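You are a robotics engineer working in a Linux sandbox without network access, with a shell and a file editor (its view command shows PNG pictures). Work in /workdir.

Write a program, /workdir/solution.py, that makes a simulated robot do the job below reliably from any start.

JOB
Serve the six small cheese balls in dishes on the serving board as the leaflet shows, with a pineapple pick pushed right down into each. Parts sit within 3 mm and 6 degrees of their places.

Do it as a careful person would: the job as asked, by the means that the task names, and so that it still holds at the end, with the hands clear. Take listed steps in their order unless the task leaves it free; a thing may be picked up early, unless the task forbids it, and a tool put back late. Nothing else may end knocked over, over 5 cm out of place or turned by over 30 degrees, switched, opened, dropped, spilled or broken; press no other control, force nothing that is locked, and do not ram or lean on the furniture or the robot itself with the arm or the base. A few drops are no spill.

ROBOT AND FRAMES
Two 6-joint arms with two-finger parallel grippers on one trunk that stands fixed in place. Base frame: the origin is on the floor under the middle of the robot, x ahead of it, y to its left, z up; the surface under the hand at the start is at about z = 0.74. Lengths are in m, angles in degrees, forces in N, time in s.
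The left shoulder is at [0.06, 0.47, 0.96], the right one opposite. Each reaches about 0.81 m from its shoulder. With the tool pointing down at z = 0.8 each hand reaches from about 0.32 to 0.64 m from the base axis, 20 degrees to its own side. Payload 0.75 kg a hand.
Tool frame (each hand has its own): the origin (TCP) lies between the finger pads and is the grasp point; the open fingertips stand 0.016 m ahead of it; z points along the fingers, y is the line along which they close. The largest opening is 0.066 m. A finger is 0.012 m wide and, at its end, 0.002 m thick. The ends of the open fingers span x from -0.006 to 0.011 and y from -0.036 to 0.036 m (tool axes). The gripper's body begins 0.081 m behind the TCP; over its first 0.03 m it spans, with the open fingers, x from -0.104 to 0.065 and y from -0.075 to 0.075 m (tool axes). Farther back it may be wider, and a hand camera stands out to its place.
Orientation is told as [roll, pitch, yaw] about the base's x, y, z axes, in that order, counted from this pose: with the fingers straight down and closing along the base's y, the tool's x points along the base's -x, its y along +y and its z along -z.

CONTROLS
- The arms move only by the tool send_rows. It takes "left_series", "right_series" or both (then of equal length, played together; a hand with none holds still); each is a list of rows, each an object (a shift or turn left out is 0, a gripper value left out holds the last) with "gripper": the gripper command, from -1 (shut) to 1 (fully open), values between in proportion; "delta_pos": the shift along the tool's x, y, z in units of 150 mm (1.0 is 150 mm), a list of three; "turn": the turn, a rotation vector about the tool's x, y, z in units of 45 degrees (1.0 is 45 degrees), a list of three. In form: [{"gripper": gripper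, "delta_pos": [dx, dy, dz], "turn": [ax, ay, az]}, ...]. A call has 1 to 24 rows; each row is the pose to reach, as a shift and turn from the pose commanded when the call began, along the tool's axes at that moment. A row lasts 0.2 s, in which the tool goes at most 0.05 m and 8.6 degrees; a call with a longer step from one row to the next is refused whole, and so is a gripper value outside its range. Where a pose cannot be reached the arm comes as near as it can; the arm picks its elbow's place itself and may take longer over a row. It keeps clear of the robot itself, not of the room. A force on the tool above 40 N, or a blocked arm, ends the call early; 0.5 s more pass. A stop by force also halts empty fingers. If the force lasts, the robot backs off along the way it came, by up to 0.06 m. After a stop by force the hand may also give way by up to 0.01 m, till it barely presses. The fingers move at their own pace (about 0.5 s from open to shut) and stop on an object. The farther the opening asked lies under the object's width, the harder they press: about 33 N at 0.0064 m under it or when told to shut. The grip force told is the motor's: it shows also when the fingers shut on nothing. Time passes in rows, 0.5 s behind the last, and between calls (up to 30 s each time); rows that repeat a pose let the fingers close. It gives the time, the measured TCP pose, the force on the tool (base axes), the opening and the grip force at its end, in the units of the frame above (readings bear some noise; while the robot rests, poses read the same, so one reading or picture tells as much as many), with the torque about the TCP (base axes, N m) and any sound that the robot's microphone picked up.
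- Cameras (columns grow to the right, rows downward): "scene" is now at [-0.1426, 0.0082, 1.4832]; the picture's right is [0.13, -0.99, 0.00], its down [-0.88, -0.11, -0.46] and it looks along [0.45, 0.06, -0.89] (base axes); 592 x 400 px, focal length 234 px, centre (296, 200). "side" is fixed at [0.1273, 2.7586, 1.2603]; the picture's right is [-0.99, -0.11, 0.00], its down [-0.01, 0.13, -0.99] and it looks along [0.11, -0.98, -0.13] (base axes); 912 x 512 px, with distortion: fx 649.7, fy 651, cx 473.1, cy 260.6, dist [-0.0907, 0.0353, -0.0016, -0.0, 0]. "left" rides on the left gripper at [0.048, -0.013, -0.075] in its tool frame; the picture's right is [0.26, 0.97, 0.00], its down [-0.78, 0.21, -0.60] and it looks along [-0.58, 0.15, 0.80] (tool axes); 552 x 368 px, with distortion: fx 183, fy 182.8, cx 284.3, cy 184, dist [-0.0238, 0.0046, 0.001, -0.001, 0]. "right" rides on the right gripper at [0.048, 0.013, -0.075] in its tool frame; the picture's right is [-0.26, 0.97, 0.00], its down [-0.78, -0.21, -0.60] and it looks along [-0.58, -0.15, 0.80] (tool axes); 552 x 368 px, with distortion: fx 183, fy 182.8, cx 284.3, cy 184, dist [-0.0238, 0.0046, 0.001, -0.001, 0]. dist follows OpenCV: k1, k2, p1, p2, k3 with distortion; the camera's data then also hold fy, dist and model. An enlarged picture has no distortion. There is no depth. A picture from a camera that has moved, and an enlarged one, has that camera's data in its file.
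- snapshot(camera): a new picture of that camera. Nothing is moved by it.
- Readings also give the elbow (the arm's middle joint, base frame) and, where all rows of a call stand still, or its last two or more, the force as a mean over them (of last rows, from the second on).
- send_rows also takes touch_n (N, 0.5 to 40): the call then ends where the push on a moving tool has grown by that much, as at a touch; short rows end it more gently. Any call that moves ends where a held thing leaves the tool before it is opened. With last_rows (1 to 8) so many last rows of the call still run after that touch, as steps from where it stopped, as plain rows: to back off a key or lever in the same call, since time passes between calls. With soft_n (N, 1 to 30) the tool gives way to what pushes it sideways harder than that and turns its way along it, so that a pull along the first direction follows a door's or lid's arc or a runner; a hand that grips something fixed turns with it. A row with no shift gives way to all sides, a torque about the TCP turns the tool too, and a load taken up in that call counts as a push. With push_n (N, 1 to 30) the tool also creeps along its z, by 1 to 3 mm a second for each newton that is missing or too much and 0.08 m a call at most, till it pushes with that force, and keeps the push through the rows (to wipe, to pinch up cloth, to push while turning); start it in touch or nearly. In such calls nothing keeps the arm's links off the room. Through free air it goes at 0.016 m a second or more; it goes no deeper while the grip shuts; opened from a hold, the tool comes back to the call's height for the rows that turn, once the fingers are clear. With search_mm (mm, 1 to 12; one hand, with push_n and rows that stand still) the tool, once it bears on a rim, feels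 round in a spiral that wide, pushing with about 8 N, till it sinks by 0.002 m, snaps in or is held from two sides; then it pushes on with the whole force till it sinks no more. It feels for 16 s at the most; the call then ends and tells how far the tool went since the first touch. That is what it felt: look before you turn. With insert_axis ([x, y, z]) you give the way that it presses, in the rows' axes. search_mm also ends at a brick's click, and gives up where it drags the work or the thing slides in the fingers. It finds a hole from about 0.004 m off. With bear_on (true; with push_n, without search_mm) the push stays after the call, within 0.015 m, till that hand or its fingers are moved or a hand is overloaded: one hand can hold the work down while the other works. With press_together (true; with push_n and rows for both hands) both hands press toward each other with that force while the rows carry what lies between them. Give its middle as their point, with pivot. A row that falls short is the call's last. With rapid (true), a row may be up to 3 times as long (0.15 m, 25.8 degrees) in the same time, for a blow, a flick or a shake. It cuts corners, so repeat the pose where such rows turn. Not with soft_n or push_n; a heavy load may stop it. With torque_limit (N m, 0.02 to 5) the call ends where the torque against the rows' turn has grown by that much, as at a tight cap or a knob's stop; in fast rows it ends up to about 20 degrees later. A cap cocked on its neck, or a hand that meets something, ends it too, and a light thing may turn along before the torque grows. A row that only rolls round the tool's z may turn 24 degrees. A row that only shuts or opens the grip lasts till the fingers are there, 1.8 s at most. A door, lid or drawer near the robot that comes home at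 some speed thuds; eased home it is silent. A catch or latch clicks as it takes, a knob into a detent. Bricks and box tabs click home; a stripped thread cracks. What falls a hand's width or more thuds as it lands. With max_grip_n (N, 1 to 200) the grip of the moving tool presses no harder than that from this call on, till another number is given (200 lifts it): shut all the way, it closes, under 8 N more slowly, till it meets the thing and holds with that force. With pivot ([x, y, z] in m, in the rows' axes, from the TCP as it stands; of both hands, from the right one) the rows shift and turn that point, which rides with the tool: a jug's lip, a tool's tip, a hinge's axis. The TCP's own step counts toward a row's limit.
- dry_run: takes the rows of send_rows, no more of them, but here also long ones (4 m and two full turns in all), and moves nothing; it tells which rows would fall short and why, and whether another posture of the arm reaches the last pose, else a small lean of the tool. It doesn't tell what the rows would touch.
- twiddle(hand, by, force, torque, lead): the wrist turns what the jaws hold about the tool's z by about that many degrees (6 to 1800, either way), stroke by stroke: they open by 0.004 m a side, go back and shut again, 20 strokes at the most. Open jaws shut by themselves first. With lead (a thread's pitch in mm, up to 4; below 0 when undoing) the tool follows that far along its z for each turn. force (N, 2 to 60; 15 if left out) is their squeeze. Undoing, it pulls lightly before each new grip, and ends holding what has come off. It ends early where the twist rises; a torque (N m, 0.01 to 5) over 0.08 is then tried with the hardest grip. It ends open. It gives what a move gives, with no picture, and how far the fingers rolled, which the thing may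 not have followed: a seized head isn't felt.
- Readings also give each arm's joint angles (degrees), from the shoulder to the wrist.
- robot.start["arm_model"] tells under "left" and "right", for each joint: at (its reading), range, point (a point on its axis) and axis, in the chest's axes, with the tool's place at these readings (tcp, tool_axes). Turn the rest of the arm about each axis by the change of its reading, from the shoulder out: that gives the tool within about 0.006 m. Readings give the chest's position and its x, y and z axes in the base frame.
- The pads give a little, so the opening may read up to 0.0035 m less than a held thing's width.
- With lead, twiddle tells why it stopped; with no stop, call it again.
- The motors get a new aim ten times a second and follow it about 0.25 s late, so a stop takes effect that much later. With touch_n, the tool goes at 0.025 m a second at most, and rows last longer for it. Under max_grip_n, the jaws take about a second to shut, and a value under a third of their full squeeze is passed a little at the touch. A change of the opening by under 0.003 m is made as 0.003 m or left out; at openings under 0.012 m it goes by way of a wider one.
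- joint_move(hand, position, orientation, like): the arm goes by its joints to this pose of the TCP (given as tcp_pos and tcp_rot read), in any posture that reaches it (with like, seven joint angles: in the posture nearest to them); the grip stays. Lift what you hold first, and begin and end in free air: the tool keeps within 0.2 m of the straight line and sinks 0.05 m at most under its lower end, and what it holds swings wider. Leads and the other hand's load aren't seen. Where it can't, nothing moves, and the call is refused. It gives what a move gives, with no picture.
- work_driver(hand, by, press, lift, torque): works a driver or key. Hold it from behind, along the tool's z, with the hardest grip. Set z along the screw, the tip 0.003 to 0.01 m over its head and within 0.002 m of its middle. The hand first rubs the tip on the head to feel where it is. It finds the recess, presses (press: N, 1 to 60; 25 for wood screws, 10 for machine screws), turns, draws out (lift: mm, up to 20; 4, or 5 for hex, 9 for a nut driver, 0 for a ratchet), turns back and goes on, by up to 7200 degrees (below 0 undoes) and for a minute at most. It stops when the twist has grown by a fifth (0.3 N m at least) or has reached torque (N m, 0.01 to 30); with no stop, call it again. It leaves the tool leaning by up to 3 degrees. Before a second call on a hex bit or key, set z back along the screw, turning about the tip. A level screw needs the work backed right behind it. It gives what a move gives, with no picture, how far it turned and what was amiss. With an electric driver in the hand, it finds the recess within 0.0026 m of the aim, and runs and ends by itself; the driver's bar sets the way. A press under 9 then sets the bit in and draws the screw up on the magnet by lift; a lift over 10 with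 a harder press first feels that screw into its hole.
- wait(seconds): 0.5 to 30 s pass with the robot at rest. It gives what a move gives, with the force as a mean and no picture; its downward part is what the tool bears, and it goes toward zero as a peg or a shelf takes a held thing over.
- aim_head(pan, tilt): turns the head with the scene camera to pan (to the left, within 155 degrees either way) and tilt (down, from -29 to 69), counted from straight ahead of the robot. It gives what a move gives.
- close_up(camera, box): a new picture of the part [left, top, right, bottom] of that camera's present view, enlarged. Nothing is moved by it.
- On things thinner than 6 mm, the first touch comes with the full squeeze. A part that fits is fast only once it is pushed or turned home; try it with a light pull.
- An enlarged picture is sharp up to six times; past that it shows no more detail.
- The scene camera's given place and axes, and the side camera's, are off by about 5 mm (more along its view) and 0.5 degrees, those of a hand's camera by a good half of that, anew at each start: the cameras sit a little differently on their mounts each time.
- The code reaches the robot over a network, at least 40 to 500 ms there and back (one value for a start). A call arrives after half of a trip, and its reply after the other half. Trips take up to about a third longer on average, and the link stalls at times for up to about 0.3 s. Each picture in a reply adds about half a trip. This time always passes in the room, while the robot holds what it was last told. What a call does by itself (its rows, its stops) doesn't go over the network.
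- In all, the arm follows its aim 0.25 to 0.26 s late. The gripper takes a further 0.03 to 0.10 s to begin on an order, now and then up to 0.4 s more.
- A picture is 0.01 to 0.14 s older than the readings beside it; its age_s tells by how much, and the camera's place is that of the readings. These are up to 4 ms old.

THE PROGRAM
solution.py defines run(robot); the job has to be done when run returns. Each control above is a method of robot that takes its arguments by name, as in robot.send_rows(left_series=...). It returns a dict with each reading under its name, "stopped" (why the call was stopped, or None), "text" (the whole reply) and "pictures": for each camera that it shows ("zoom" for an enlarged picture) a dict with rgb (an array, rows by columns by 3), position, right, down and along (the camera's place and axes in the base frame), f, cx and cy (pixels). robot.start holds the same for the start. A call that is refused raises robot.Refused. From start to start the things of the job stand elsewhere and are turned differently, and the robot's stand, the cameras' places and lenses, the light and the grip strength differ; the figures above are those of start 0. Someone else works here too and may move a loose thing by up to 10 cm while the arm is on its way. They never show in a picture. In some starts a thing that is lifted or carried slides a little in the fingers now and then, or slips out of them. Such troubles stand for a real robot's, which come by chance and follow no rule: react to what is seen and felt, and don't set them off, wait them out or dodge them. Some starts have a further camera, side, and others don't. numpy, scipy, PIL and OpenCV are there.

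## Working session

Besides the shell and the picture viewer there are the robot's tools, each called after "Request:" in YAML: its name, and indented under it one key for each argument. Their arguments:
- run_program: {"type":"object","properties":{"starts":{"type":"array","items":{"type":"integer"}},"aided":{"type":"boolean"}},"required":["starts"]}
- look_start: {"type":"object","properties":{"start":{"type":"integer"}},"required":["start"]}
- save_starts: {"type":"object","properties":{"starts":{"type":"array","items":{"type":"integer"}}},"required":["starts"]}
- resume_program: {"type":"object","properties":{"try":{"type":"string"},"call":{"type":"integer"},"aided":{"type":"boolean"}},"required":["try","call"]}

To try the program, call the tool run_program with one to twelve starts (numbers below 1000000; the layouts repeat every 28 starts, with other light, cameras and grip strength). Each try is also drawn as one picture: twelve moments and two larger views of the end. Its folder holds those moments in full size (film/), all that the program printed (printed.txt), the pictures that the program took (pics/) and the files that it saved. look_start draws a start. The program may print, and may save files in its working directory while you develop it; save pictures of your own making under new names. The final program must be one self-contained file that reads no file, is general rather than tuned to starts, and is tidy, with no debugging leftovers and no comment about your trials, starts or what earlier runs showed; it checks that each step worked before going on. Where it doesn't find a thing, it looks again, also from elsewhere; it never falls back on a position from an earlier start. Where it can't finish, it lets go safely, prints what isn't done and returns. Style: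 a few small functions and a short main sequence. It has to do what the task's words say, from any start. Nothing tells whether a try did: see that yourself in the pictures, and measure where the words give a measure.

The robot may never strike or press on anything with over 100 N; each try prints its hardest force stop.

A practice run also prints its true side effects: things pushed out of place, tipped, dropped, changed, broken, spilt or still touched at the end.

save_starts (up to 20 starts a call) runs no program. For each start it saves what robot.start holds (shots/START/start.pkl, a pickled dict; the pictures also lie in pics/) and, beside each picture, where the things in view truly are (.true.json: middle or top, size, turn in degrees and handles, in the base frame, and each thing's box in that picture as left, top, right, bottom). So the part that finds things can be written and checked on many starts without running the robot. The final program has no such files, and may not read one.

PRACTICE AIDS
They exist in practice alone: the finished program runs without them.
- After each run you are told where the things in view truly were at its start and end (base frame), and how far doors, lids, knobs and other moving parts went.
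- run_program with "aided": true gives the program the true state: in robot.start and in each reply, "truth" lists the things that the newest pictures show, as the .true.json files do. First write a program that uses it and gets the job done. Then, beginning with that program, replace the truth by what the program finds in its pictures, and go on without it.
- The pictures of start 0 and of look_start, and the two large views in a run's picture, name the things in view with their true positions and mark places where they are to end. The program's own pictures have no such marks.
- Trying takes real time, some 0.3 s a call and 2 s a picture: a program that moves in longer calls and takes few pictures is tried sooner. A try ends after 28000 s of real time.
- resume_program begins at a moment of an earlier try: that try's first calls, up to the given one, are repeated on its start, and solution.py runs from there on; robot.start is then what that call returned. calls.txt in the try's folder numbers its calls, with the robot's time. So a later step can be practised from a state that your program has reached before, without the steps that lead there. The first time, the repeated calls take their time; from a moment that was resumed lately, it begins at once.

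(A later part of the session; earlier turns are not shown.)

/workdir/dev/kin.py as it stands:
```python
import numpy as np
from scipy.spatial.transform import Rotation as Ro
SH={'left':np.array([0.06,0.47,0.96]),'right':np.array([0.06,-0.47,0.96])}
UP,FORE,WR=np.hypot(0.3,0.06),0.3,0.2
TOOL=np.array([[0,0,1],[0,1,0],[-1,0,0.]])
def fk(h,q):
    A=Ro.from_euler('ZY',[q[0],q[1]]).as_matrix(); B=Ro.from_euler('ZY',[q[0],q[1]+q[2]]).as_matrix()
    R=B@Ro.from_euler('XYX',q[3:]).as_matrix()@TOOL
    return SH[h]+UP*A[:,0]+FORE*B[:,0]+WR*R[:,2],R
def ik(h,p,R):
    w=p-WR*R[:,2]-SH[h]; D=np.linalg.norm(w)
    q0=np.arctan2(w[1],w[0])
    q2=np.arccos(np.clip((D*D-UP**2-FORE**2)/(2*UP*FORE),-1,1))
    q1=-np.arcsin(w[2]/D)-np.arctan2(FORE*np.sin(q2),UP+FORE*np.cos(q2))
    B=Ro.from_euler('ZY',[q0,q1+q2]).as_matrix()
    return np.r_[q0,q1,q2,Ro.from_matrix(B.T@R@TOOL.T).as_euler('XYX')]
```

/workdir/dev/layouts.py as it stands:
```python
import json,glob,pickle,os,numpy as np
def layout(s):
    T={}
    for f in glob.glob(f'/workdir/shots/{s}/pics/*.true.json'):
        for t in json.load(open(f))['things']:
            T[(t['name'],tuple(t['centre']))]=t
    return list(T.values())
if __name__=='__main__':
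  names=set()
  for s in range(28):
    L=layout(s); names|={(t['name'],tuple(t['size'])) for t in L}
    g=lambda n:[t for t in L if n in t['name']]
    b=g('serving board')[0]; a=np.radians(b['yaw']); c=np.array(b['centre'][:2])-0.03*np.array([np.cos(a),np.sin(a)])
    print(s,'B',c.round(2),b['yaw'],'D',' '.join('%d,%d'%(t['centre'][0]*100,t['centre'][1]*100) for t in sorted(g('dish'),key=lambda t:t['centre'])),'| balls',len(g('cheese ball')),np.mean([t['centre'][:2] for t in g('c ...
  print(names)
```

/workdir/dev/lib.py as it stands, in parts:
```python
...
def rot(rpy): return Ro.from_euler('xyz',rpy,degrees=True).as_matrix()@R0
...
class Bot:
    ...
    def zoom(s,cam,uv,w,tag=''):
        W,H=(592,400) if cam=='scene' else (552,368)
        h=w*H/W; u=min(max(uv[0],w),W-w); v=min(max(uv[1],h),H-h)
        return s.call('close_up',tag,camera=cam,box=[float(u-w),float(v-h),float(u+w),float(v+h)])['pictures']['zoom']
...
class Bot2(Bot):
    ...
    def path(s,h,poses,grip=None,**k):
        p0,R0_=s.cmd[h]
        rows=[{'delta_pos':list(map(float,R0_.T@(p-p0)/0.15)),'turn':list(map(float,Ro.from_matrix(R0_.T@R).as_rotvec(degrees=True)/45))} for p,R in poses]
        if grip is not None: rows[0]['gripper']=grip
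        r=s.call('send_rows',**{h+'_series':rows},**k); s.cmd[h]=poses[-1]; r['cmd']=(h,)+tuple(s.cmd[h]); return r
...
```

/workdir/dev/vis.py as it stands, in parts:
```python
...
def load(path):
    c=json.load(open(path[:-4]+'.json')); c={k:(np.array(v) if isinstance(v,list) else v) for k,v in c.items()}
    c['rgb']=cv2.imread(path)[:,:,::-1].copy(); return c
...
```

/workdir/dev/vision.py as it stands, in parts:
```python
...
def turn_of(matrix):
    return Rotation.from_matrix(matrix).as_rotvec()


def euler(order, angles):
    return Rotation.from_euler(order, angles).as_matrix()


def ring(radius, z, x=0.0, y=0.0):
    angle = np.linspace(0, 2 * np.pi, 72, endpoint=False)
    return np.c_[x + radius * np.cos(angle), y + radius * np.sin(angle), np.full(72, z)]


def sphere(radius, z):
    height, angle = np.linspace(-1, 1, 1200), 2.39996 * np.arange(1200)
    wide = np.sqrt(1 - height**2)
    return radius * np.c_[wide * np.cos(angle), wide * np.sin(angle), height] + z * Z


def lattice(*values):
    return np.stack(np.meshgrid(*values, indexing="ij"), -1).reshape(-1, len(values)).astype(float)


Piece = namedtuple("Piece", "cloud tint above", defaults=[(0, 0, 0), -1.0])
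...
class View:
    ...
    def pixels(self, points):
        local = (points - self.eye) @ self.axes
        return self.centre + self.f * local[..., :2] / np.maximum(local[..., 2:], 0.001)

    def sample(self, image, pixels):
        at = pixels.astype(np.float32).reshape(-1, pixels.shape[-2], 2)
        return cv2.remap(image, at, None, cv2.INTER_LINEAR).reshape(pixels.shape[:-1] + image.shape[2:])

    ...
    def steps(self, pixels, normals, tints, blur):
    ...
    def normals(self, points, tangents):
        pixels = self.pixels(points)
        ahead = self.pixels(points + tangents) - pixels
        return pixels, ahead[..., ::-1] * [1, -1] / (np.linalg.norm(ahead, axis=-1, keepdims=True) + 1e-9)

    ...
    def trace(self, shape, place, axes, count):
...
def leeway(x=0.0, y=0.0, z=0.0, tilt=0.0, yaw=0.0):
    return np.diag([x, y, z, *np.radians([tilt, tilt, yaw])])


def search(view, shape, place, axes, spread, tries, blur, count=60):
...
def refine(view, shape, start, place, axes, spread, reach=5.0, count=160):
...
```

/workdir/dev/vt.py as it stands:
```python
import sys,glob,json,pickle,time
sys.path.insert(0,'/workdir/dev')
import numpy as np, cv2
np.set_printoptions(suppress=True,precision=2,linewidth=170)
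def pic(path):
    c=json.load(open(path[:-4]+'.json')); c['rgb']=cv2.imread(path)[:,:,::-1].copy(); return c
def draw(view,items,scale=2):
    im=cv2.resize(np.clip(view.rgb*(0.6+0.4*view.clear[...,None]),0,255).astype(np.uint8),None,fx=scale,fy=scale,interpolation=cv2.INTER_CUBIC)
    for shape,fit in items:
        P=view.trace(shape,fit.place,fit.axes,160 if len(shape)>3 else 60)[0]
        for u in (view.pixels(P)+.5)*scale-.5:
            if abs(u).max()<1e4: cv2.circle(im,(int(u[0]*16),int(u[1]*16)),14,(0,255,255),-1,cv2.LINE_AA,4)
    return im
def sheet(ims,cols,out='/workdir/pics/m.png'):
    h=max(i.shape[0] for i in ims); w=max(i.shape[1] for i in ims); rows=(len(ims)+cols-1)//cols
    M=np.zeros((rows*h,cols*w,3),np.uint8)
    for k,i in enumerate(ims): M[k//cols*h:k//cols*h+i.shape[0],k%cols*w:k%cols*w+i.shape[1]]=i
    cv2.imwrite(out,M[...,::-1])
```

View /workdir/pics/m.png

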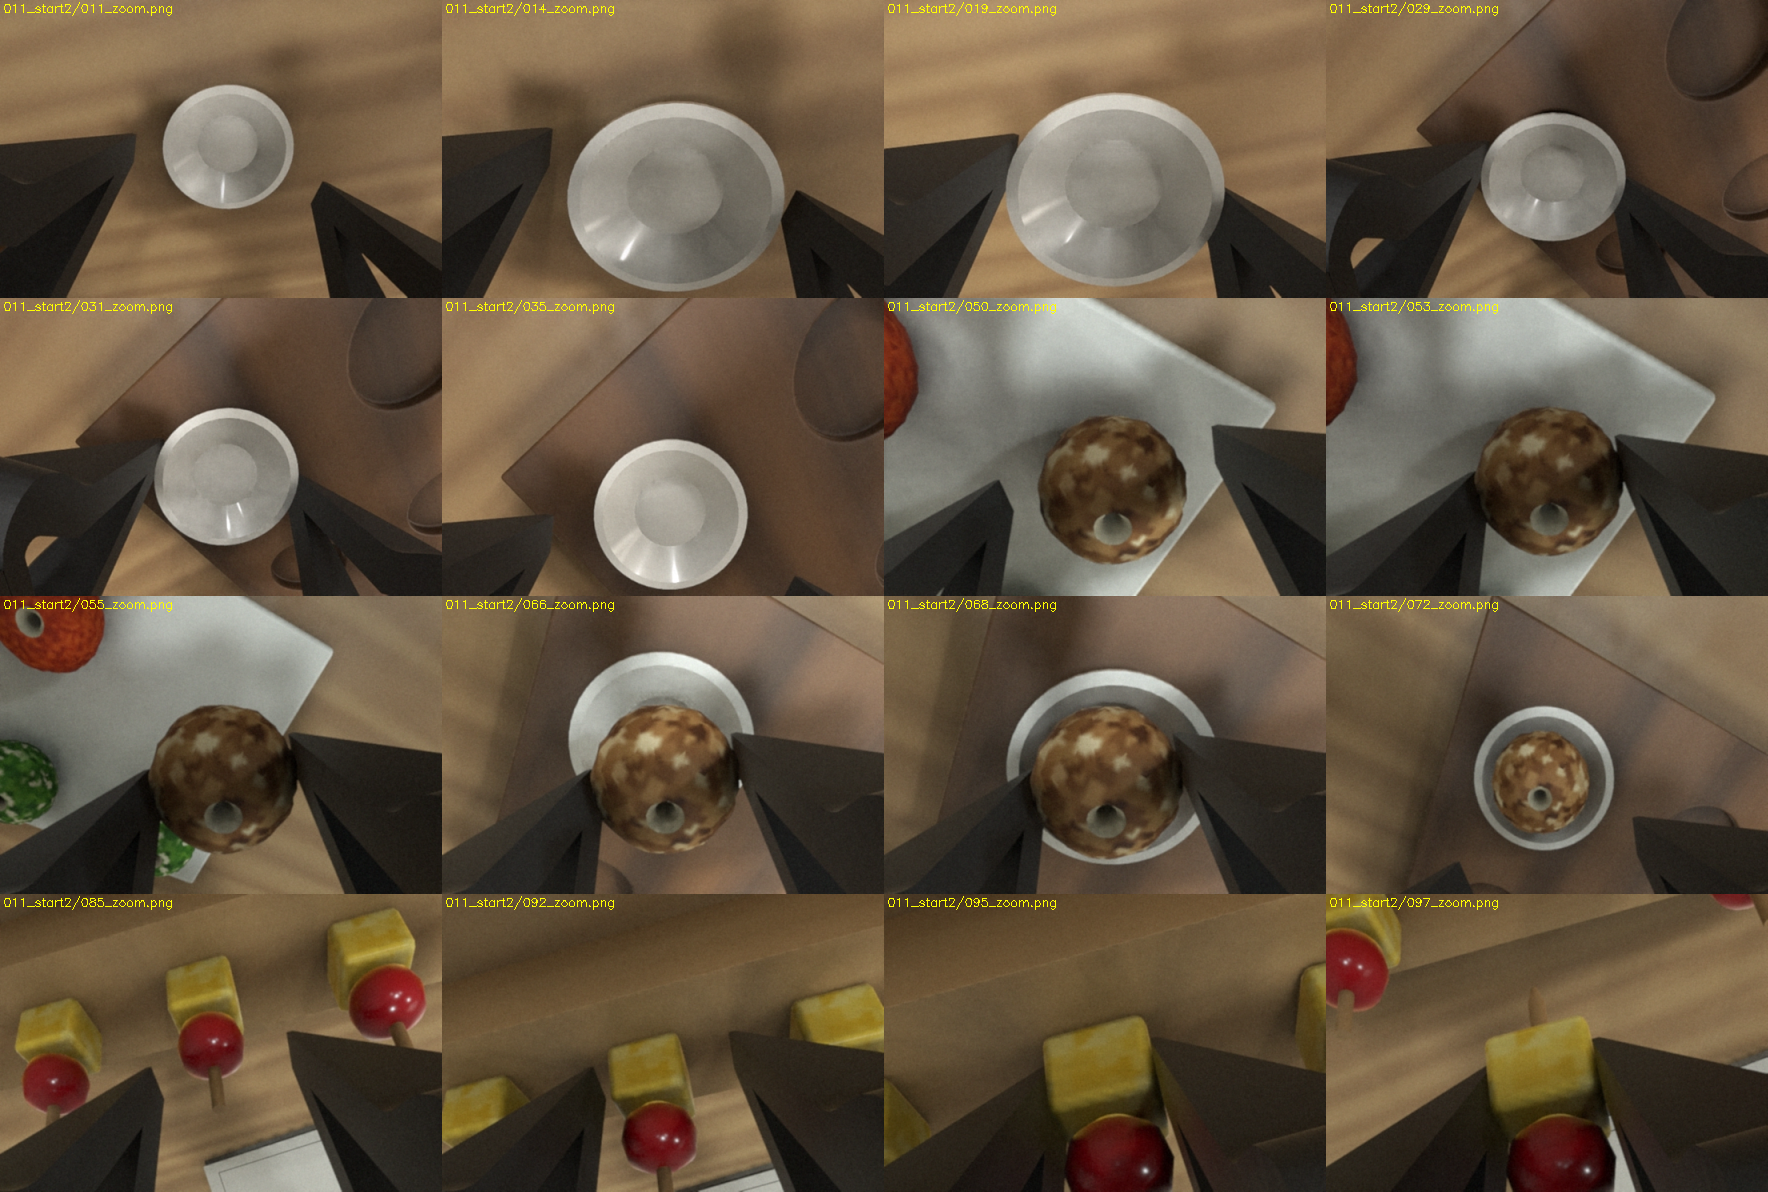

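```bash
cd /workdir; cat > dev/runs.py <<'E'
from vt import *
from lib import rot
def pictures(run):
    """(file, camera, last readings, truth) for each zoom picture of an old run"""
    log=pickle.load(open(f'/workdir/runs/{run}/log.pkl','rb')); log=[(l[0],l[-2],l[-1]) for l in log]
    fs=sorted(f for f in glob.glob(f'/workdir/runs/{run}/pics/*.png') if '/000_' not in f and 'zoom' in f)
    out=[];last=None
    for n,k,r in log:
        if 'left_tcp_pos' in r: last=r
        if n=='close_up': out.append((fs[len(out)],k['camera'],last,r.get('truth')))
    return out
E
python - <<'E'
import sys; sys.path.insert(0,'dev')
from runs import *
for run in ('011_start2',):
  for f,side,d,t in pictures(run):
    if side=='scene': continue
    c=pic(f); p,R=np.array(d[side+'_tcp_pos']),rot(d[side+'_tcp_rot'])
    print(f[-12:],side,R.T@(np.array(c['position'])-p)*1000,R.T@c['along']*1000,d[side+'_grip_width'],c['f'],d[side+'_tcp_rot'])
d=pickle.load(open(f'shots/2/start.pkl','rb'))
for side in ('left','right'):
    c=d['pictures'][side]; p,R=np.array(d[side+'_tcp_pos']),rot(d[side+'_tcp_rot']); print(R.T@(np.array(c['position'])-p)*1000)
E
```

```text
011_zoom.png left [ 48.7  -13.14 -74.99] [-578.79  153.25  800.92] 0.066 380.3 [-2.3, 1.0, -27.5]
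014_zoom.png left [ 47.94 -13.23 -74.82] [-579.21  153.31  800.62] 0.066 497.4 [-2.2, 1.5, -27.2]
016_zoom.png left [ 48.7  -12.85 -75.18] [-579.21  152.28  800.91] 0.054 497.4 [-2.2, 1.3, -27.3]
019_zoom.png left [ 48.26 -13.6  -75.13] [-578.87  152.77  800.91] 0.054 497.4 [-2.6, 1.0, -27.2]
029_zoom.png left [ 48.47 -13.45 -75.17] [-578.68  154.01  800.81] 0.054 328.2 [-2.7, 1.3, -51.0]
031_zoom.png left [ 48.08 -12.91 -74.82] [-578.2   152.74  801.47] 0.054 328.2 [-2.5, 1.2, -50.9]
035_zoom.png left [ 48.52 -13.19 -75.17] [-579.17  152.48  800.78] 0.0658 494.5 [-2.6, 1.7, -51.0]
043_zoom.png right [ 49.12  13.76 -74.03] [-577.85 -155.02  801.37] 0.055 497.4 [1.0, -2.0, 38.0]
050_zoom.png right [ 48.69  13.58 -74.31] [-577.92 -153.43  801.53] 0.055 497.4 [0.9, -2.3, 38.1]
053_zoom.png right [ 48.9   13.53 -73.98] [-577.5  -154.1   801.69] 0.0362 497.4 [1.0, -2.5, 38.2]
055_zoom.png right [ 48.78  13.57 -74.19] [-577.42 -153.54  801.85] 0.0362 497.4 [1.2, -1.9, 38.4]
066_zoom.png right [ 48.84  13.72 -74.06] [-576.81 -154.93  802.06] 0.0362 497.4 [1.9, -0.9, 39.1]
068_zoom.png right [ 48.9   13.35 -73.71] [-576.41 -154.37  802.4 ] 0.0365 497.4 [2.1, -1.1, 39.0]
072_zoom.png right [ 49.11  13.84 -74.36] [-577.95 -154.69  801.27] 0.045 494.5 [2.2, -1.3, 39.2]
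085_zoom.png right [ 50.54  12.05 -73.87] [-578.39 -154.21  801.1 ] 0.035 497.4 [3.5, -24.8, -13.1]
092_zoom.png right [ 49.4   12.69 -74.48] [-579.16 -151.96  800.96] 0.035 497.4 [3.5, -25.0, -13.3]
095_zoom.png right [ 48.91  12.72 -74.4 ] [-579.72 -152.87  800.28] 0.0177 714.3 [4.0, -25.0, -13.3]
097_zoom.png right [ 49.52  13.07 -74.19] [-578.54 -152.79  801.19] 0.0177 714.3 [3.0, -24.8, -13.0]
[ 48.48 -12.98 -74.79]
[ 49.16  13.07 -74.28]
```

```bash
cd /workdir; python - <<'E'
import sys; sys.path.insert(0,'dev')
from runs import *
log=pickle.load(open('runs/009_start2/log.pkl','rb'))
print(len(log),[(l[0],l[1]) for l in log[:14]])
last=None;n=0
for l in log:
    r=l[-1]
    if 'left_tcp_pos' in r: last=r
    for k,c in r.get('pictures',{}).items():
        side=l[2]['camera']
        if side=='scene': continue
        p,R=np.array(last[side+'_tcp_pos']),rot(last[side+'_tcp_rot'])
        if n%3==0 or n<8: print(l[0],side,k,R.T@(np.array(c['position'])-p)*1000,R.T@c['along']*1000,R.T@c['right']*1000,last[side+'_tcp_rot'],c['age_s'])
        n+=1
# idle arm readings
print([ (tuple(l[-1]['right_tcp_pos']),tuple(l[-1]['right_tcp_rot'])) for l in log[:30] if 'right_tcp_pos' in l[-1]][:10])
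E
```

```text
182 [('joint_move', ''), ('send_rows', ''), ('snapshot', 'cal'), ('send_rows', ''), ('snapshot', 'cal'), ('send_rows', ''), ('snapshot', 'cal'), ('send_rows', ''), ('snapshot', 'cal'), ('send_rows', ''), ('snapshot', 'rev'), ('send_rows', ''), ('snapshot', 'rev'), ('send_rows', '')]
snapshot left left [ 48.25 -13.17 -75.22] [-578.77  153.12  800.96] [255.95 966.69   0.27] [0.2, -28.6, -45.0] 0.034
snapshot left left [ 48.14 -13.11 -74.92] [-578.99  154.37  800.59] [256.11 966.7   -1.19] [-0.2, -28.8, -53.4] 0.016
snapshot left left [ 47.96 -13.2  -74.94] [-577.92  154.26  801.4 ] [255.23 966.88  -2.14] [-1.1, -29.0, -92.3] 0.022
snapshot left left [ 47.79 -13.1  -75.2 ] [-577.83  154.45  801.44] [255.7  966.82  -1.91] [-0.9, -27.8, -65.2] 0.028
snapshot left left [ 48.09 -13.2  -74.96] [-578.92  152.27  800.98] [255.07 966.9    0.43] [-0.6, -27.8, -65.2] 0.02
snapshot left left [ 48.04 -12.87 -75.08] [-578.17  152.43  801.51] [254.92 966.96   0.03] [-1.1, -28.4, -64.7] 0.015
snapshot left left [ 48.08 -13.44 -74.92] [-578.23  153.62  801.28] [256.01 966.69  -0.63] [-0.4, -27.9, -65.7] 0.02
snapshot left left [ 48.12 -12.9  -75.02] [-577.18  153.53  802.07] [256.06 966.69  -0.68] [-0.9, -14.3, -74.9] 0.025
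snapshot left left [ 48.19 -12.77 -74.91] [-577.74  153.33  801.66] [255.64 966.73  -0.62] [-0.9, -14.1, -91.4] 0.045
snapshot left left [ 48.27 -13.09 -75.27] [-579.06  152.06  801.  ] [256.   966.73   1.63] [1.0, -13.4, -10.7] 0.031
snapshot left left [ 48.35 -13.   -75.1 ] [-578.28  153.76  801.27] [256.62 966.53  -0.22] [0.0, -13.8, -27.3] 0.038
snapshot left left [ 48.47 -12.79 -75.27] [-578.6   152.23  801.26] [256.55 966.52   1.44] [1.4, -28.3, -16.0] 0.015
snapshot left left [ 48.2  -13.27 -74.97] [-578.27  152.71  801.39] [257.17 966.32   1.47] [2.6, -27.9, -7.8] 0.03
snapshot left left [ 48.04 -13.23 -74.94] [-578.39  153.5   801.13] [256.95 966.42   0.27] [0.4, -29.2, -13.4] 0.037
snapshot left left [ 48.24 -13.   -75.17] [-577.76  152.89  801.83] [256.75 966.54   0.65] [1.3, -28.4, -13.7] 0.019
snapshot right right [ 49.04  13.47 -74.25] [-577.76 -153.63  801.52] [-254.51  967.15    1.84] [-0.7, -27.4, 40.6] 0.049
snapshot right right [ 48.47  13.56 -73.88] [-576.36 -153.62  802.72] [-255.43  966.82    1.66] [0.8, -28.4, 75.6] 0.022
snapshot right right [ 48.35  13.64 -74.15] [-576.39 -153.16  802.68] [-254.95  966.91    1.32] [0.5, -13.7, 70.8] 0.041
snapshot right right [ 48.53  13.94 -74.25] [-577.41 -153.78  801.89] [-255.23  966.89    1.66] [0.7, -27.2, 65.2] 0.043
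snapshot right right [ 49.02  13.35 -74.54] [-577.24 -153.39  801.99] [-255.43  966.82    0.94] [-0.8, -28.9, 26.2] 0.026
snapshot right right [ 48.94  13.61 -74.28] [-576.58 -153.48  802.5 ] [-255.2   966.91    1.53] [-0.4, -27.8, 46.7] 0.028
snapshot right right [ 48.77  13.39 -74.38] [-577.27 -152.91  802.12] [-254.63  967.03    1.2 ] [-0.2, -28.1, 46.4] 0.043
snapshot right right [ 48.19  13.49 -74.05] [-577.21 -152.98  802.18] [-255.51  966.85    0.49] [1.0, -29.0, 98.8] 0.046
snapshot right right [ 49.24  13.66 -74.43] [-577.48 -154.15  801.63] [-255.55  966.77    1.76] [-1.1, -28.7, 26.9] 0.022
[((0.3219, -0.2664, 1.062), (-0.4, 0.6, 0.1)), ((0.3219, -0.2665, 1.0619), (-0.4, 0.6, 0.1)), ((0.3219, -0.2665, 1.0619), (-0.4, 0.6, 0.1)), ((0.3219, -0.2666, 1.0618), (-0.4, 0.6, 0.1)), ((0.3219, -0.2666, 1.0618), (-0.4, 0.6, 0.1)), ((0.322, -0.2666, 1.0618), (-0.4, 0.5, 0.1)), ((0.322, -0.2666, 1.0617), (-0.4, 0.5, 0.1)), ((0.322, -0.2666, 1.0617), (-0.4, 0.5, 0.1)), ((0.322, -0.2667, 1.0617), (-0.4, 0.5, 0.1)), ((0.322, -0.2667, 1.0617), (-0.4, 0.5, 0.1))]
```

```bash
cd /workdir; cat > dev/fing.py <<'E'
from runs import *
from vision import *
from scipy.optimize import minimize
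def mount(s,side,d):
    c=d['pictures'][side]; p,R=np.array(d[side+'_tcp_pos']),rot(d[side+'_tcp_rot']); v=View(c)
    return R.T@(v.eye-p),R.T@v.axes
data=[]
for run in [f'013_start{s}' for s in (35,48,110,37,69,89)]+['011_start2']:
    P=pictures(run)
    P=[P[-3],P[-1]] if run[:3]=='013' else [p for p in P if p[0][-12:-9] in ('011','014','019','043','050','072','085','092','055','097')]
    for f,side,d,t in P:
        v=View(pic(f),np.array([.0482,-.0127,-.075]) if side=='left' else np.array([.048,.0127,-.074]),euler('ZYZ',[0,0,0])@np.array([[.2556 if side=='left' else -.2562,.9667,0],[-.776,.205 if side=='left' else -.205,-.5967],[-.5769,.1526 if side=='left' else -.1526,.8025]]).T)
        data.append((f,side,d[side+'_grip_width'],v))
def fingers(w,p):
    t,a,b,c,d,e,g=p*0.001
    out=[]
    for s in (1,-1):
        cl=np.array([[x,s*(w/2+y),z] for x,y,z in [(-t,0,.016),(t,0,.016),(t,e,.016),(-t,e,.016),(-a,c,-.014),(b,c,-.014),(b-g,d,-.014),(-a,d,-.014)]])
        out.append(Piece(cl,(-1,0,0),-0.01))
    return out
def misses(v,shape,f):
    P,T,C=v.trace(shape,f.place,f.axes,160); px,n=v.normals(P,T); o=np.linspace(-3,3,25)
    a,b=v.steps(px[:,None]+o[:,None]*n[:,None],n[:,None],C[:,None],1.0); a=a**2+1e-14
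    m=(a@o)/a.sum(1); ok=v.sample(v.clear,px)>0.5
    return np.where(a.max(1)>1e-7,np.minimum(m**2,2),2)[ok].mean()
p=np.array([5,10,11,1.5,10,2,0.])
S=leeway(.012,.012,.012)[:3]
def init(p):
    out=[]
    for f,side,w,v in data:
        sh=fingers(w,p); out.append(refine(v,sh,search(v,sh,np.zeros(3),LEVEL,S*.7,4000,3.0),np.zeros(3),LEVEL,S))
    return out
if __name__=='__main__':
  for rep in range(2):
    F=init(p)
    def cost(p):
        return np.mean([misses(v,fingers(w,p),refine(v,fingers(w,p),f0,np.zeros(3),LEVEL,S,3,80)) for (f,side,w,v),f0 in zip(data[:12],F)])
    r=minimize(cost,p,method='Nelder-Mead',options=dict(maxfev=250,initial_simplex=np.r_[[p],p+np.eye(7)*0.8])); p=r.x; print(p,r.fun,flush=True)
  F=init(p)
  for (f,side,w,v),f0 in zip(data,F): print(f[-28:],side,w,f0.place*1000,round(f0.quality,2))
  sheet([draw(v,[(fingers(w,p),f0)],0.8) for (f,side,w,v),f0 in list(zip(data,F))[6:]],4)
E
time python dev/fing.py
```

```text
[ 5.06 11.06 11.21  1.21 10.79  2.15 -1.2 ] 0.5658986869878257
[ 4.85 15.13  9.57  2.69 13.32  2.57 -2.04] 0.25908583102466326
13_start35/pics/017_zoom.png left 0.066 [ 6.8  -1.21 -3.76] 0.94
13_start35/pics/021_zoom.png right 0.066 [3.15 0.84 3.06] 0.96
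13_start48/pics/016_zoom.png left 0.066 [3.88 1.24 0.46] 0.93
13_start48/pics/019_zoom.png right 0.066 [ 4.04 -2.57  2.05] 0.92
3_start110/pics/015_zoom.png left 0.066 [ 1.85 -3.85  2.93] 0.95
3_start110/pics/019_zoom.png right 0.066 [ 1.42 -1.38  6.95] 0.96
13_start37/pics/016_zoom.png left 0.066 [ 3.63 -0.36 -0.25] 0.94
13_start37/pics/019_zoom.png right 0.066 [ 1.71 -1.1   3.15] 0.95
13_start69/pics/016_zoom.png left 0.0659 [-1.56  0.07  3.1 ] 0.95
13_start69/pics/019_zoom.png right 0.0659 [ 1.05  2.26 -0.91] 0.93
13_start89/pics/016_zoom.png left 0.0659 [-3.24  0.3   4.21] 0.96
13_start89/pics/019_zoom.png right 0.0659 [3.63 4.72 2.8 ] 0.93
011_start2/pics/011_zoom.png left 0.066 [1.75 2.93 5.4 ] 0.98
011_start2/pics/014_zoom.png left 0.066 [1.71 2.95 5.58] 0.97
011_start2/pics/019_zoom.png left 0.054 [1.64 2.91 5.56] 0.75
011_start2/pics/043_zoom.png right 0.055 [3.28 1.21 3.26] 0.87
011_start2/pics/050_zoom.png right 0.055 [3.26 1.21 3.29] 0.98
011_start2/pics/055_zoom.png right 0.0362 [3.31 1.26 3.02] 0.74
011_start2/pics/072_zoom.png right 0.045 [3.38 1.23 3.23] 0.84
011_start2/pics/085_zoom.png right 0.035 [3.46 1.28 2.69] 0.98
011_start2/pics/092_zoom.png right 0.035 [3.49 1.28 2.77] 0.9
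011_start2/pics/097_zoom.png right 0.0177 [3.55 1.32 2.36] 0.58
real	0m28.699s
user	0m28.328s
sys	0m0.485s
```

View /workdir/pics/m.png

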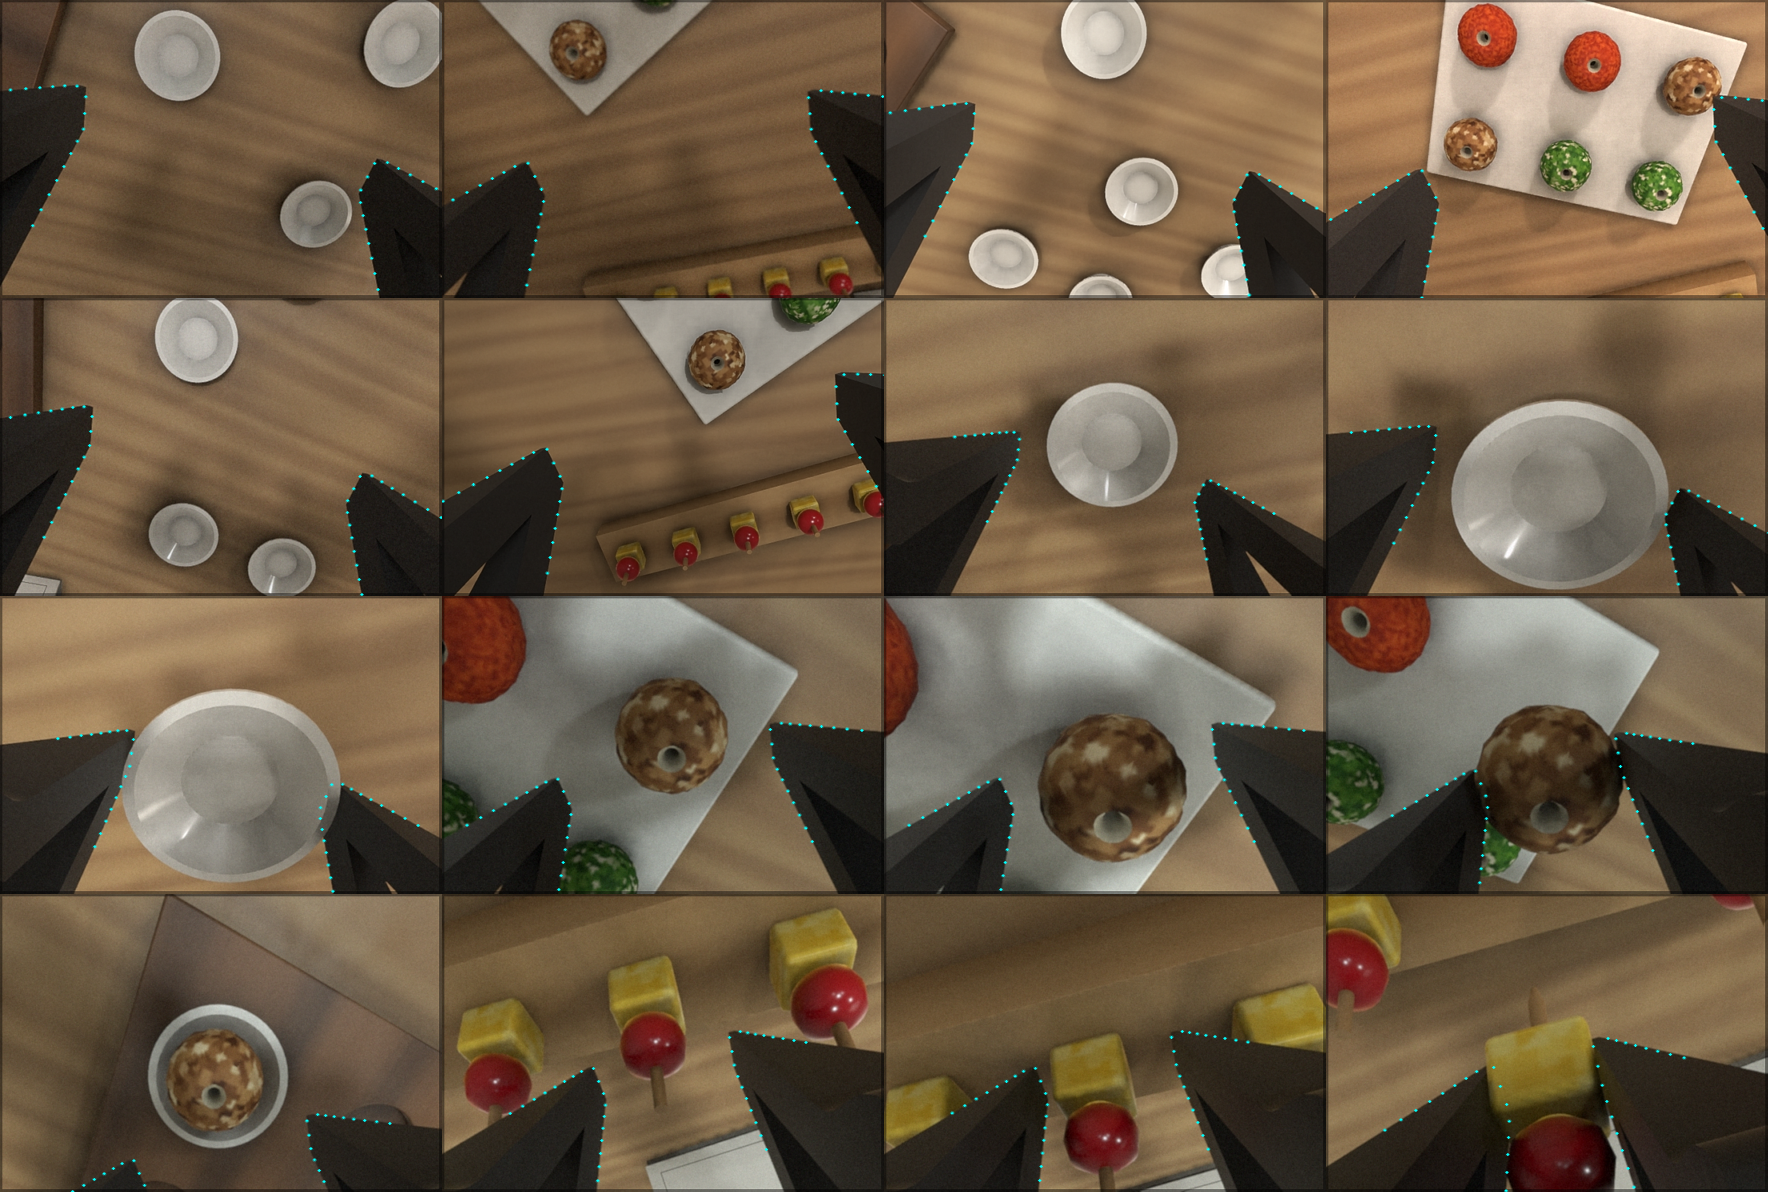

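```bash
cd /workdir; cat > dev/shapes.py <<'E'
from vision import *
TABLE, BOARD_TOP = 0.740, 0.758
SEATS = lattice([-0.078, 0, 0.078], [-0.038, 0.038], [0])
DISH = [Piece(ring(0.0275, 0.018), (0, 0, 1))]
RECESS = [Piece(ring(0.0213, 0))]
BALL = [Piece(sphere(0.0185, 0.014), above=0.004), Piece(ring(0.0043, 0.032))]
CUBE = (lattice([-0.0075, 0.0075], [-0.0075, 0.0075], [0.0165, 0.0295])[:, None] + sphere(0.0015, 0)[::30]).reshape(-1, 3)
PICK = [Piece(sphere(0.0085, 0.0395), (0.3, -1, 0)), Piece(CUBE, (0, 1, -1), above=0.0)]
SLAB = np.r_[lattice(np.linspace(-0.125, 0.125, 26), [-0.08, 0.08], [0]), lattice([-0.125, 0.125], np.linspace(-0.08, 0.08, 17), [0])]
HANDLE = np.r_[lattice([0.125], [-0.0175, 0.0175], [0]), ring(0.0175, 0, 0.1675)]
def board_shape(dished=()):
    seats = [Piece(DISH[0].cloud + seat - 0.007 * Z, DISH[0].tint) if k in dished else Piece(RECESS[0].cloud + seat) for k, seat in enumerate(SEATS)]
    return [Piece(SLAB), Piece(HANDLE)] + seats
E
cat > dev/t1.py <<'E'
from runs import *
from shapes import *
from layouts import layout
def spot(view, shape, z, cell=0.04, least=0.35):
    found=[]
    for place in lattice(np.arange(0.2, 0.85, cell), np.arange(-0.6, 0.6, cell), [z]):
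        if view.sample(view.clear, view.pixels(place[None]))[0]:
            spread=leeway(0.55*cell,0.55*cell)[:2]
            rough=search(view,shape,place,LEVEL,spread,300,1.5,24)
            if rough.quality>least*0.7:
                found.append(refine(view,shape,rough,rough.place,LEVEL,leeway(.01,.01)[:2],3,50))
    kept=[]
    for f in sorted(found,key=lambda f:-f.quality):
        if f.quality>least and all(np.linalg.norm(f.place-k.place)>0.015 for k in kept): kept.append(f)
    return kept
if __name__=='__main__':
  ims=[]
  for s in (35,48,69,89,110,37):
    z=sorted(glob.glob(f'runs/013_start{s}/pics/*zoom.png')); L=layout(s%28)
    for f,shape,h,name in ((z[1],DISH,TABLE,'dish'),(z[2],RECESS,BOARD_TOP,'xx'),(z[3],BALL,.746,'ball'),(z[6],PICK,.745,'pineapple')):
        v=View(pic(f)); t=time.time(); F=spot(v,shape,h); T=[np.array(t['centre'][:2]) for t in L if name in t['name']]
        print(s,name,'%.1fs'%(time.time()-t),' '.join('%.2f(%s)'%(k.quality,'%d'%(1000*min(np.linalg.norm(k.place[:2]-t) for t in T)) if T else '') for k in F[:14]))
        ims.append(draw(v,[(shape,k) for k in F],0.75))
  sheet(ims,4)
E
time python dev/t1.py
```

```text
35 dish 0.2s 0.99(18) 0.99(14) 0.98(17) 0.87(16) 0.50(14)
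35 xx 0.4s 0.98() 0.98() 0.98() 0.98() 0.97() 0.97() 0.70() 0.61() 0.52() 0.50() 0.46() 0.40() 0.36()
35 ball 0.4s 0.96(13) 0.80(14) 0.80(13) 0.73(14) 0.72(15) 0.70(10) 0.47(138)
35 pineapple 0.2s 0.50(17) 0.45(18) 0.42(18)
48 dish 0.2s 0.99(6) 0.99(5) 0.99(4)
48 xx 0.4s 0.94() 0.91() 0.79() 0.78() 0.71() 0.70() 0.66() 0.49() 0.46() 0.38() 0.38() 0.36() 0.36() 0.36()
48 ball 0.4s 0.97(8) 0.96(7) 0.88(7) 0.79(9) 0.73(7) 0.66(8) 0.39(107) 0.36(11)
48 pineapple 0.2s 0.43(10) 0.43(43) 0.40(87) 0.38(9)
69 dish 0.2s 0.99(7) 0.99(7)
69 xx 0.4s 0.98() 0.97() 0.97() 0.91() 0.67() 0.64() 0.54() 0.41() 0.41() 0.41() 0.40() 0.36()
69 ball 0.4s 0.96(14) 0.96(16) 0.81(14) 0.77(18) 0.73(16) 0.65(14) 0.39(45) 0.38(264)
69 pineapple 0.2s 0.58(148) 0.58(57) 0.57(102) 0.57(18) 0.56(15) 0.56(16)
89 dish 0.2s 0.99(6) 0.99(5) 0.99(4) 0.99(6) 0.79(3) 0.77(3)
89 xx 0.4s 0.96() 0.96() 0.93() 0.91() 0.82() 0.80() 0.79() 0.67() 0.63() 0.61() 0.59() 0.49() 0.43() 0.40()
89 ball 0.3s 0.96(6) 0.95(6) 0.84(6) 0.84(6) 0.74(6) 0.71(5)
89 pineapple 0.2s 0.53(5) 0.52(39) 0.52(128) 0.50(84) 0.48(5)
110 dish 0.2s 0.99(9) 0.99(10) 0.99(10) 0.99(11) 0.90(11) 0.46(10)
110 xx 0.4s 0.97() 0.97() 0.96() 0.91() 0.91() 0.90() 0.53() 0.47() 0.47() 0.43() 0.40() 0.40() 0.38() 0.37()
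110 ball 0.4s 0.97(11) 0.94(11) 0.88(10) 0.87(10) 0.86(11) 0.75(10) 0.40(196)
110 pineapple 0.2s 
37 dish 0.2s 1.00(12) 0.99(12) 0.99(11) 0.99(13) 0.99(12)
37 xx 0.4s 0.98() 0.97() 0.96() 0.96() 0.95() 0.94() 0.68() 0.59() 0.49() 0.40() 0.36()
37 ball 0.3s 0.96(9) 0.94(9) 0.89(10) 0.86(9) 0.85(9) 0.81(9)
37 pineapple 0.2s 0.57(11) 0.55(85) 0.54(11) 0.54(130) 0.51(11) 0.47(40) 0.37(75)
real	0m7.949s
user	0m7.982s
sys	0m0.116s
```

View /workdir/pics/m.png

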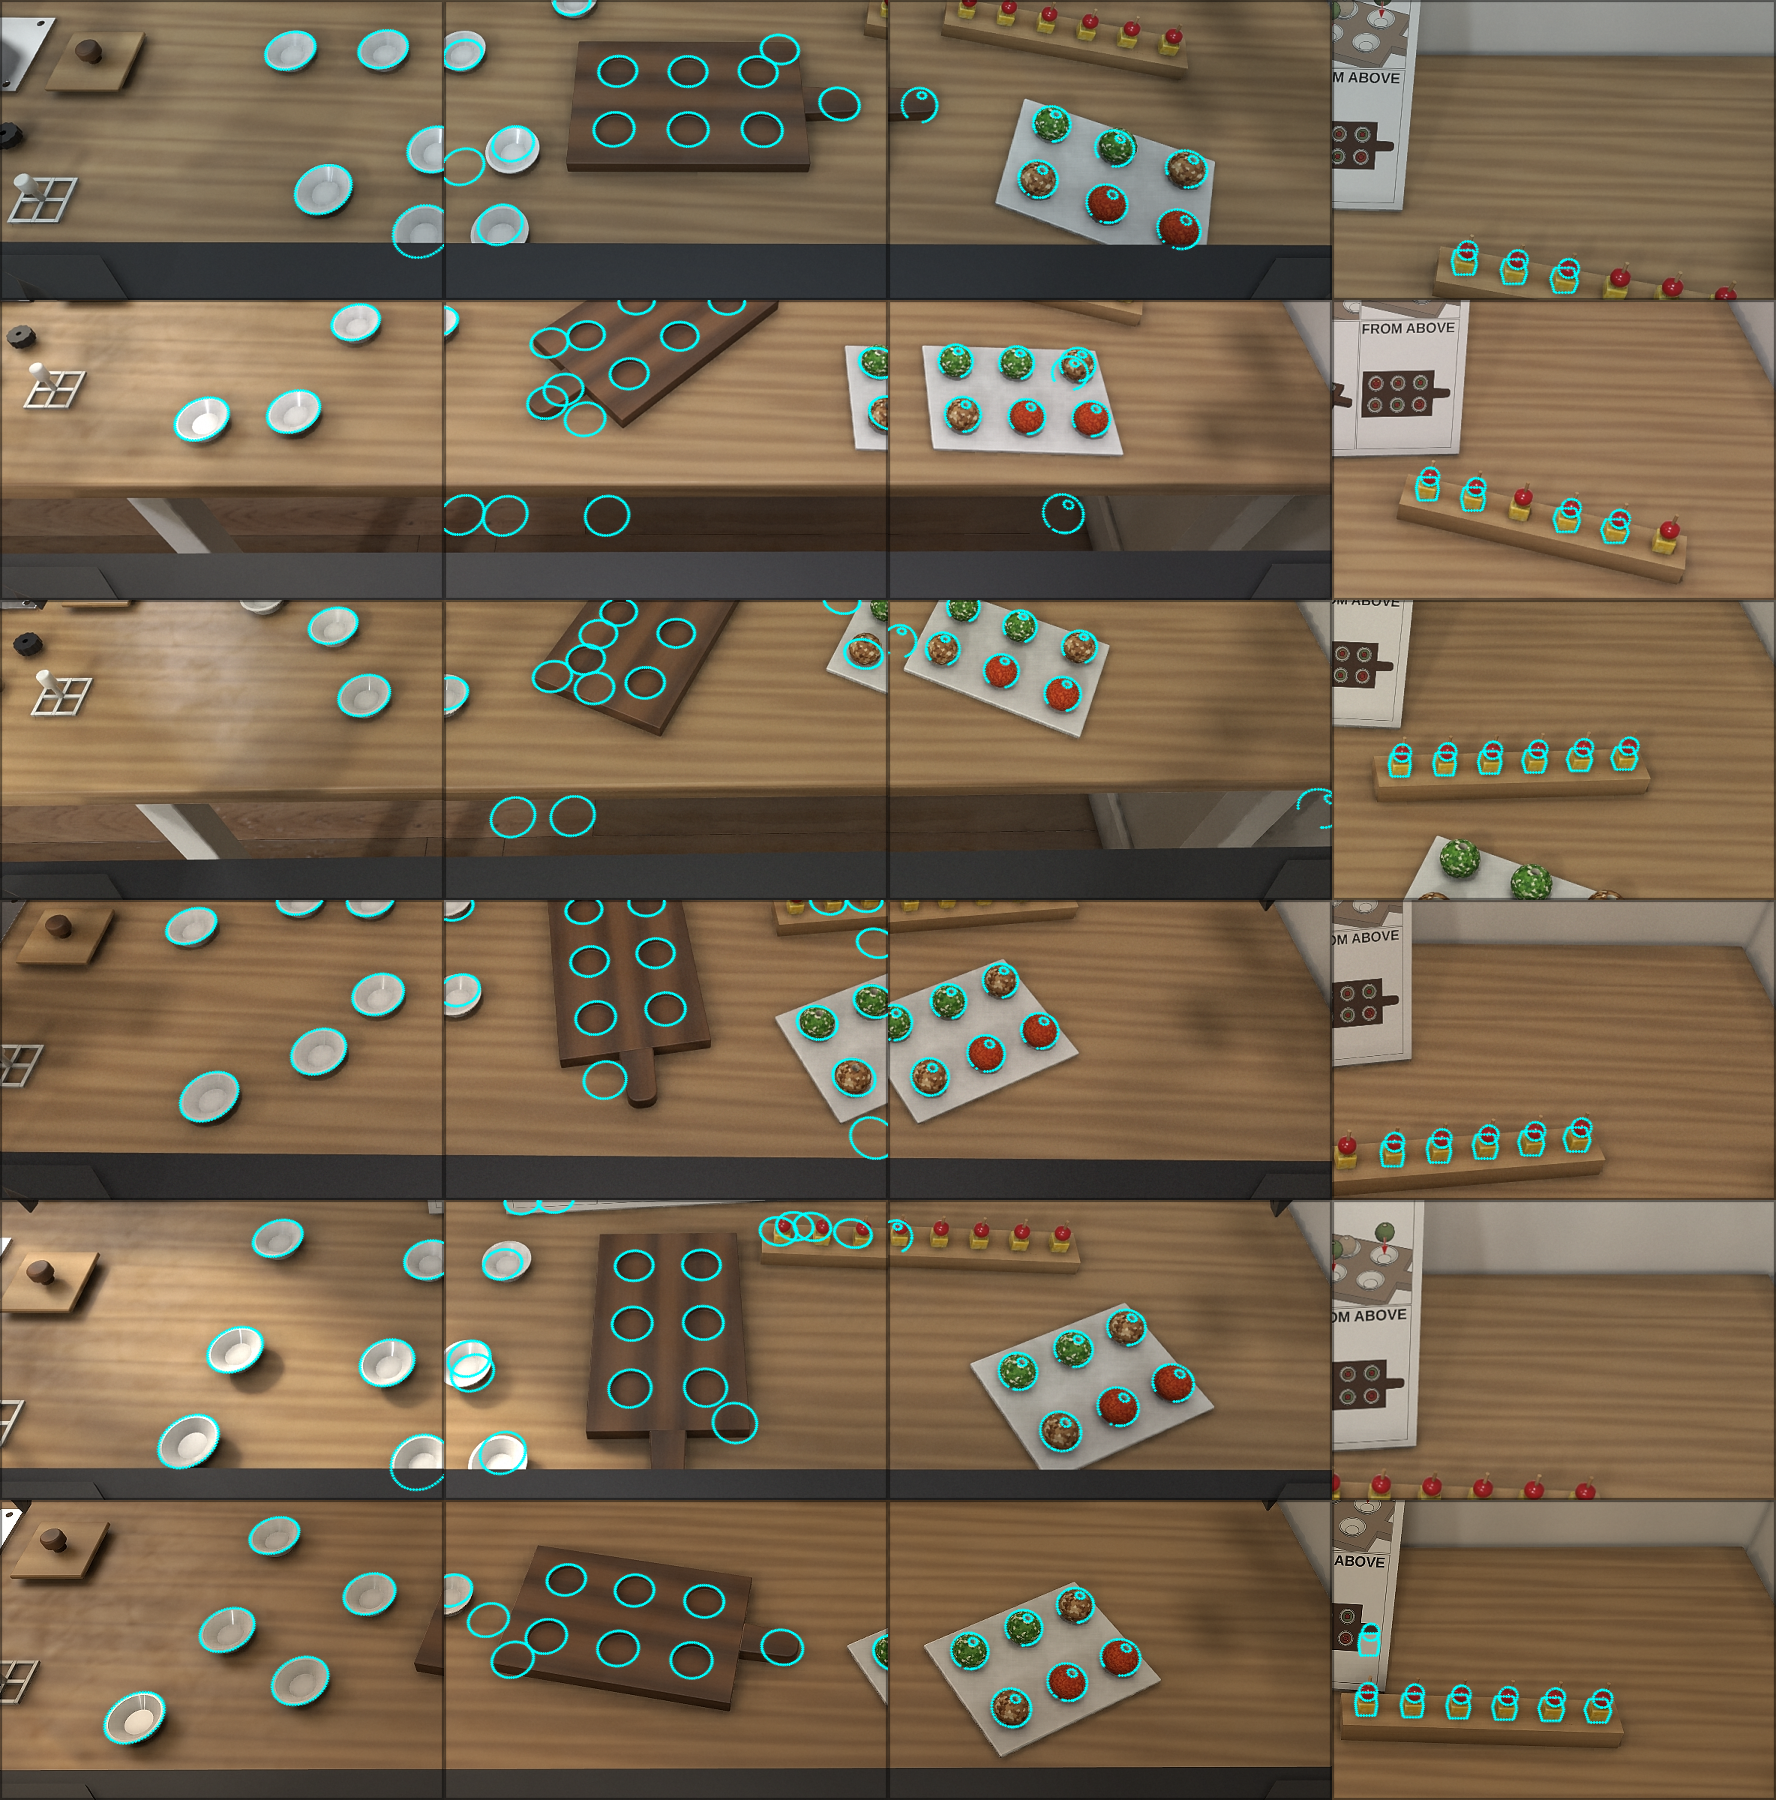

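```bash
cd /workdir; cat > dev/t2.py <<'E'
from runs import *
from shapes import *
from scipy.optimize import minimize
from t1 import spot
def pick(p):
    w,lo,hi,rr,cz,cr=p*0.001
    cube=(lattice([-w+rr,w-rr],[-w+rr,w-rr],[lo+rr,hi-rr])[:,None]+sphere(rr,0)[::20]).reshape(-1,3)
    return [Piece(sphere(cr,cz),(0.3,-1,0)),Piece(cube,(0,1,-1))]
p=np.array([9,15,31,1.5,39.5,8.5])
data=[]
fs=['runs/011_start2/pics/085_zoom.png','runs/011_start2/pics/092_zoom.png','runs/011_start2/pics/097_zoom.png','runs/013_start48/pics/019_zoom.png','runs/013_start35/pics/021_zoom.png']
for f in fs:
    v=View(pic(f)); F=spot(v,pick(p)[:1],0.745,cell=0.03,least=0.3)
    for k in F:
        c=v.sample(v.rgb,v.pixels((k.place+0.0395*Z)[None]))[0]
        if c[0]<2*c[1]: continue
        sp=np.r_[leeway(.004,.004,.004,yaw=45)[[0,1,2,5]]]; ray=k.place+0.0395*Z-v.eye; sp[2,:3]=ray*0.15
        r=search(v,pick(p),k.place,LEVEL,sp,6000,2.0); sp=np.r_[sp,leeway(tilt=6)[3:5]]; g=refine(v,pick(p),r,r.place,r.axes,sp); print(f[-20:],g.quality,g.place*1000,np.degrees(turn_of(g.axes)))
        data.append((v,g,sp))
good=[d for d in data if d[1].quality>0.45]
def cost(q):
    q=np.r_[9,15,q]; return -np.mean([refine(v,pick(q),g,g.place,g.axes,sp,4,80).quality for v,g,sp in good])
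r=minimize(cost,p[2:],method='Nelder-Mead',options=dict(maxfev=80,initial_simplex=np.r_[[p[2:]],p[2:]+np.eye(4)*0.8])); p=np.r_[9,15,r.x]; print(p,r.fun)
ims=[]
for v in dict.fromkeys(d[0] for d in data): ims.append(draw(v,[(pick(p),refine(v,pick(p),g,g.place,g.axes,sp,4,80)) for w,g,sp in data if w is v],1.5))
sheet(ims[:4],2)
E
time python dev/t2.py
```

```text
t2/pics/085_zoom.png 0.65190923 [ 548.32 -148.42  745.8 ] [  2.08  -0.9  -12.95]
t2/pics/085_zoom.png 0.6572417 [ 538.16 -192.55  745.51] [  2.31  -2.83 -12.02]
t2/pics/085_zoom.png 0.619213 [ 529.26 -237.83  741.31] [  1.63  -1.58 -11.51]
t2/pics/092_zoom.png 0.6192478 [ 540.18 -194.34  742.6 ] [  2.97  -0.44 -12.54]
48/pics/019_zoom.png 0.535746 [ 599.72 -213.3   734.25] [  2.4    1.24 -21.38]
48/pics/019_zoom.png 0.5288702 [ 582.24 -257.11  735.3 ] [  1.95   0.64 -20.96]
48/pics/019_zoom.png 0.52200985 [ 519.3  -431.41  725.07] [  0.51   2.13 -20.82]
48/pics/019_zoom.png 0.115348965 [ 583.35 -194.41  787.95] [ 0.5   1.07 14.  ]
35/pics/021_zoom.png 0.58826286 [ 480.58 -263.22  746.13] [  3.21   1.02 -21.05]
35/pics/021_zoom.png 0.65193397 [ 420.29 -434.87  728.46] [  0.96   1.36 -19.36]
35/pics/021_zoom.png 0.57839996 [ 496.13 -220.68  748.21] [  3.64   0.83 -18.92]
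35/pics/021_zoom.png -0.0645796 [ 543.38 -178.69  760.09] [ 0.98 -0.2  32.3 ]
[ 9.   15.   30.99  1.54 39.99  8.3 ] -0.6141277551651001
real	0m7.847s
user	0m7.843s
sys	0m0.216s
```

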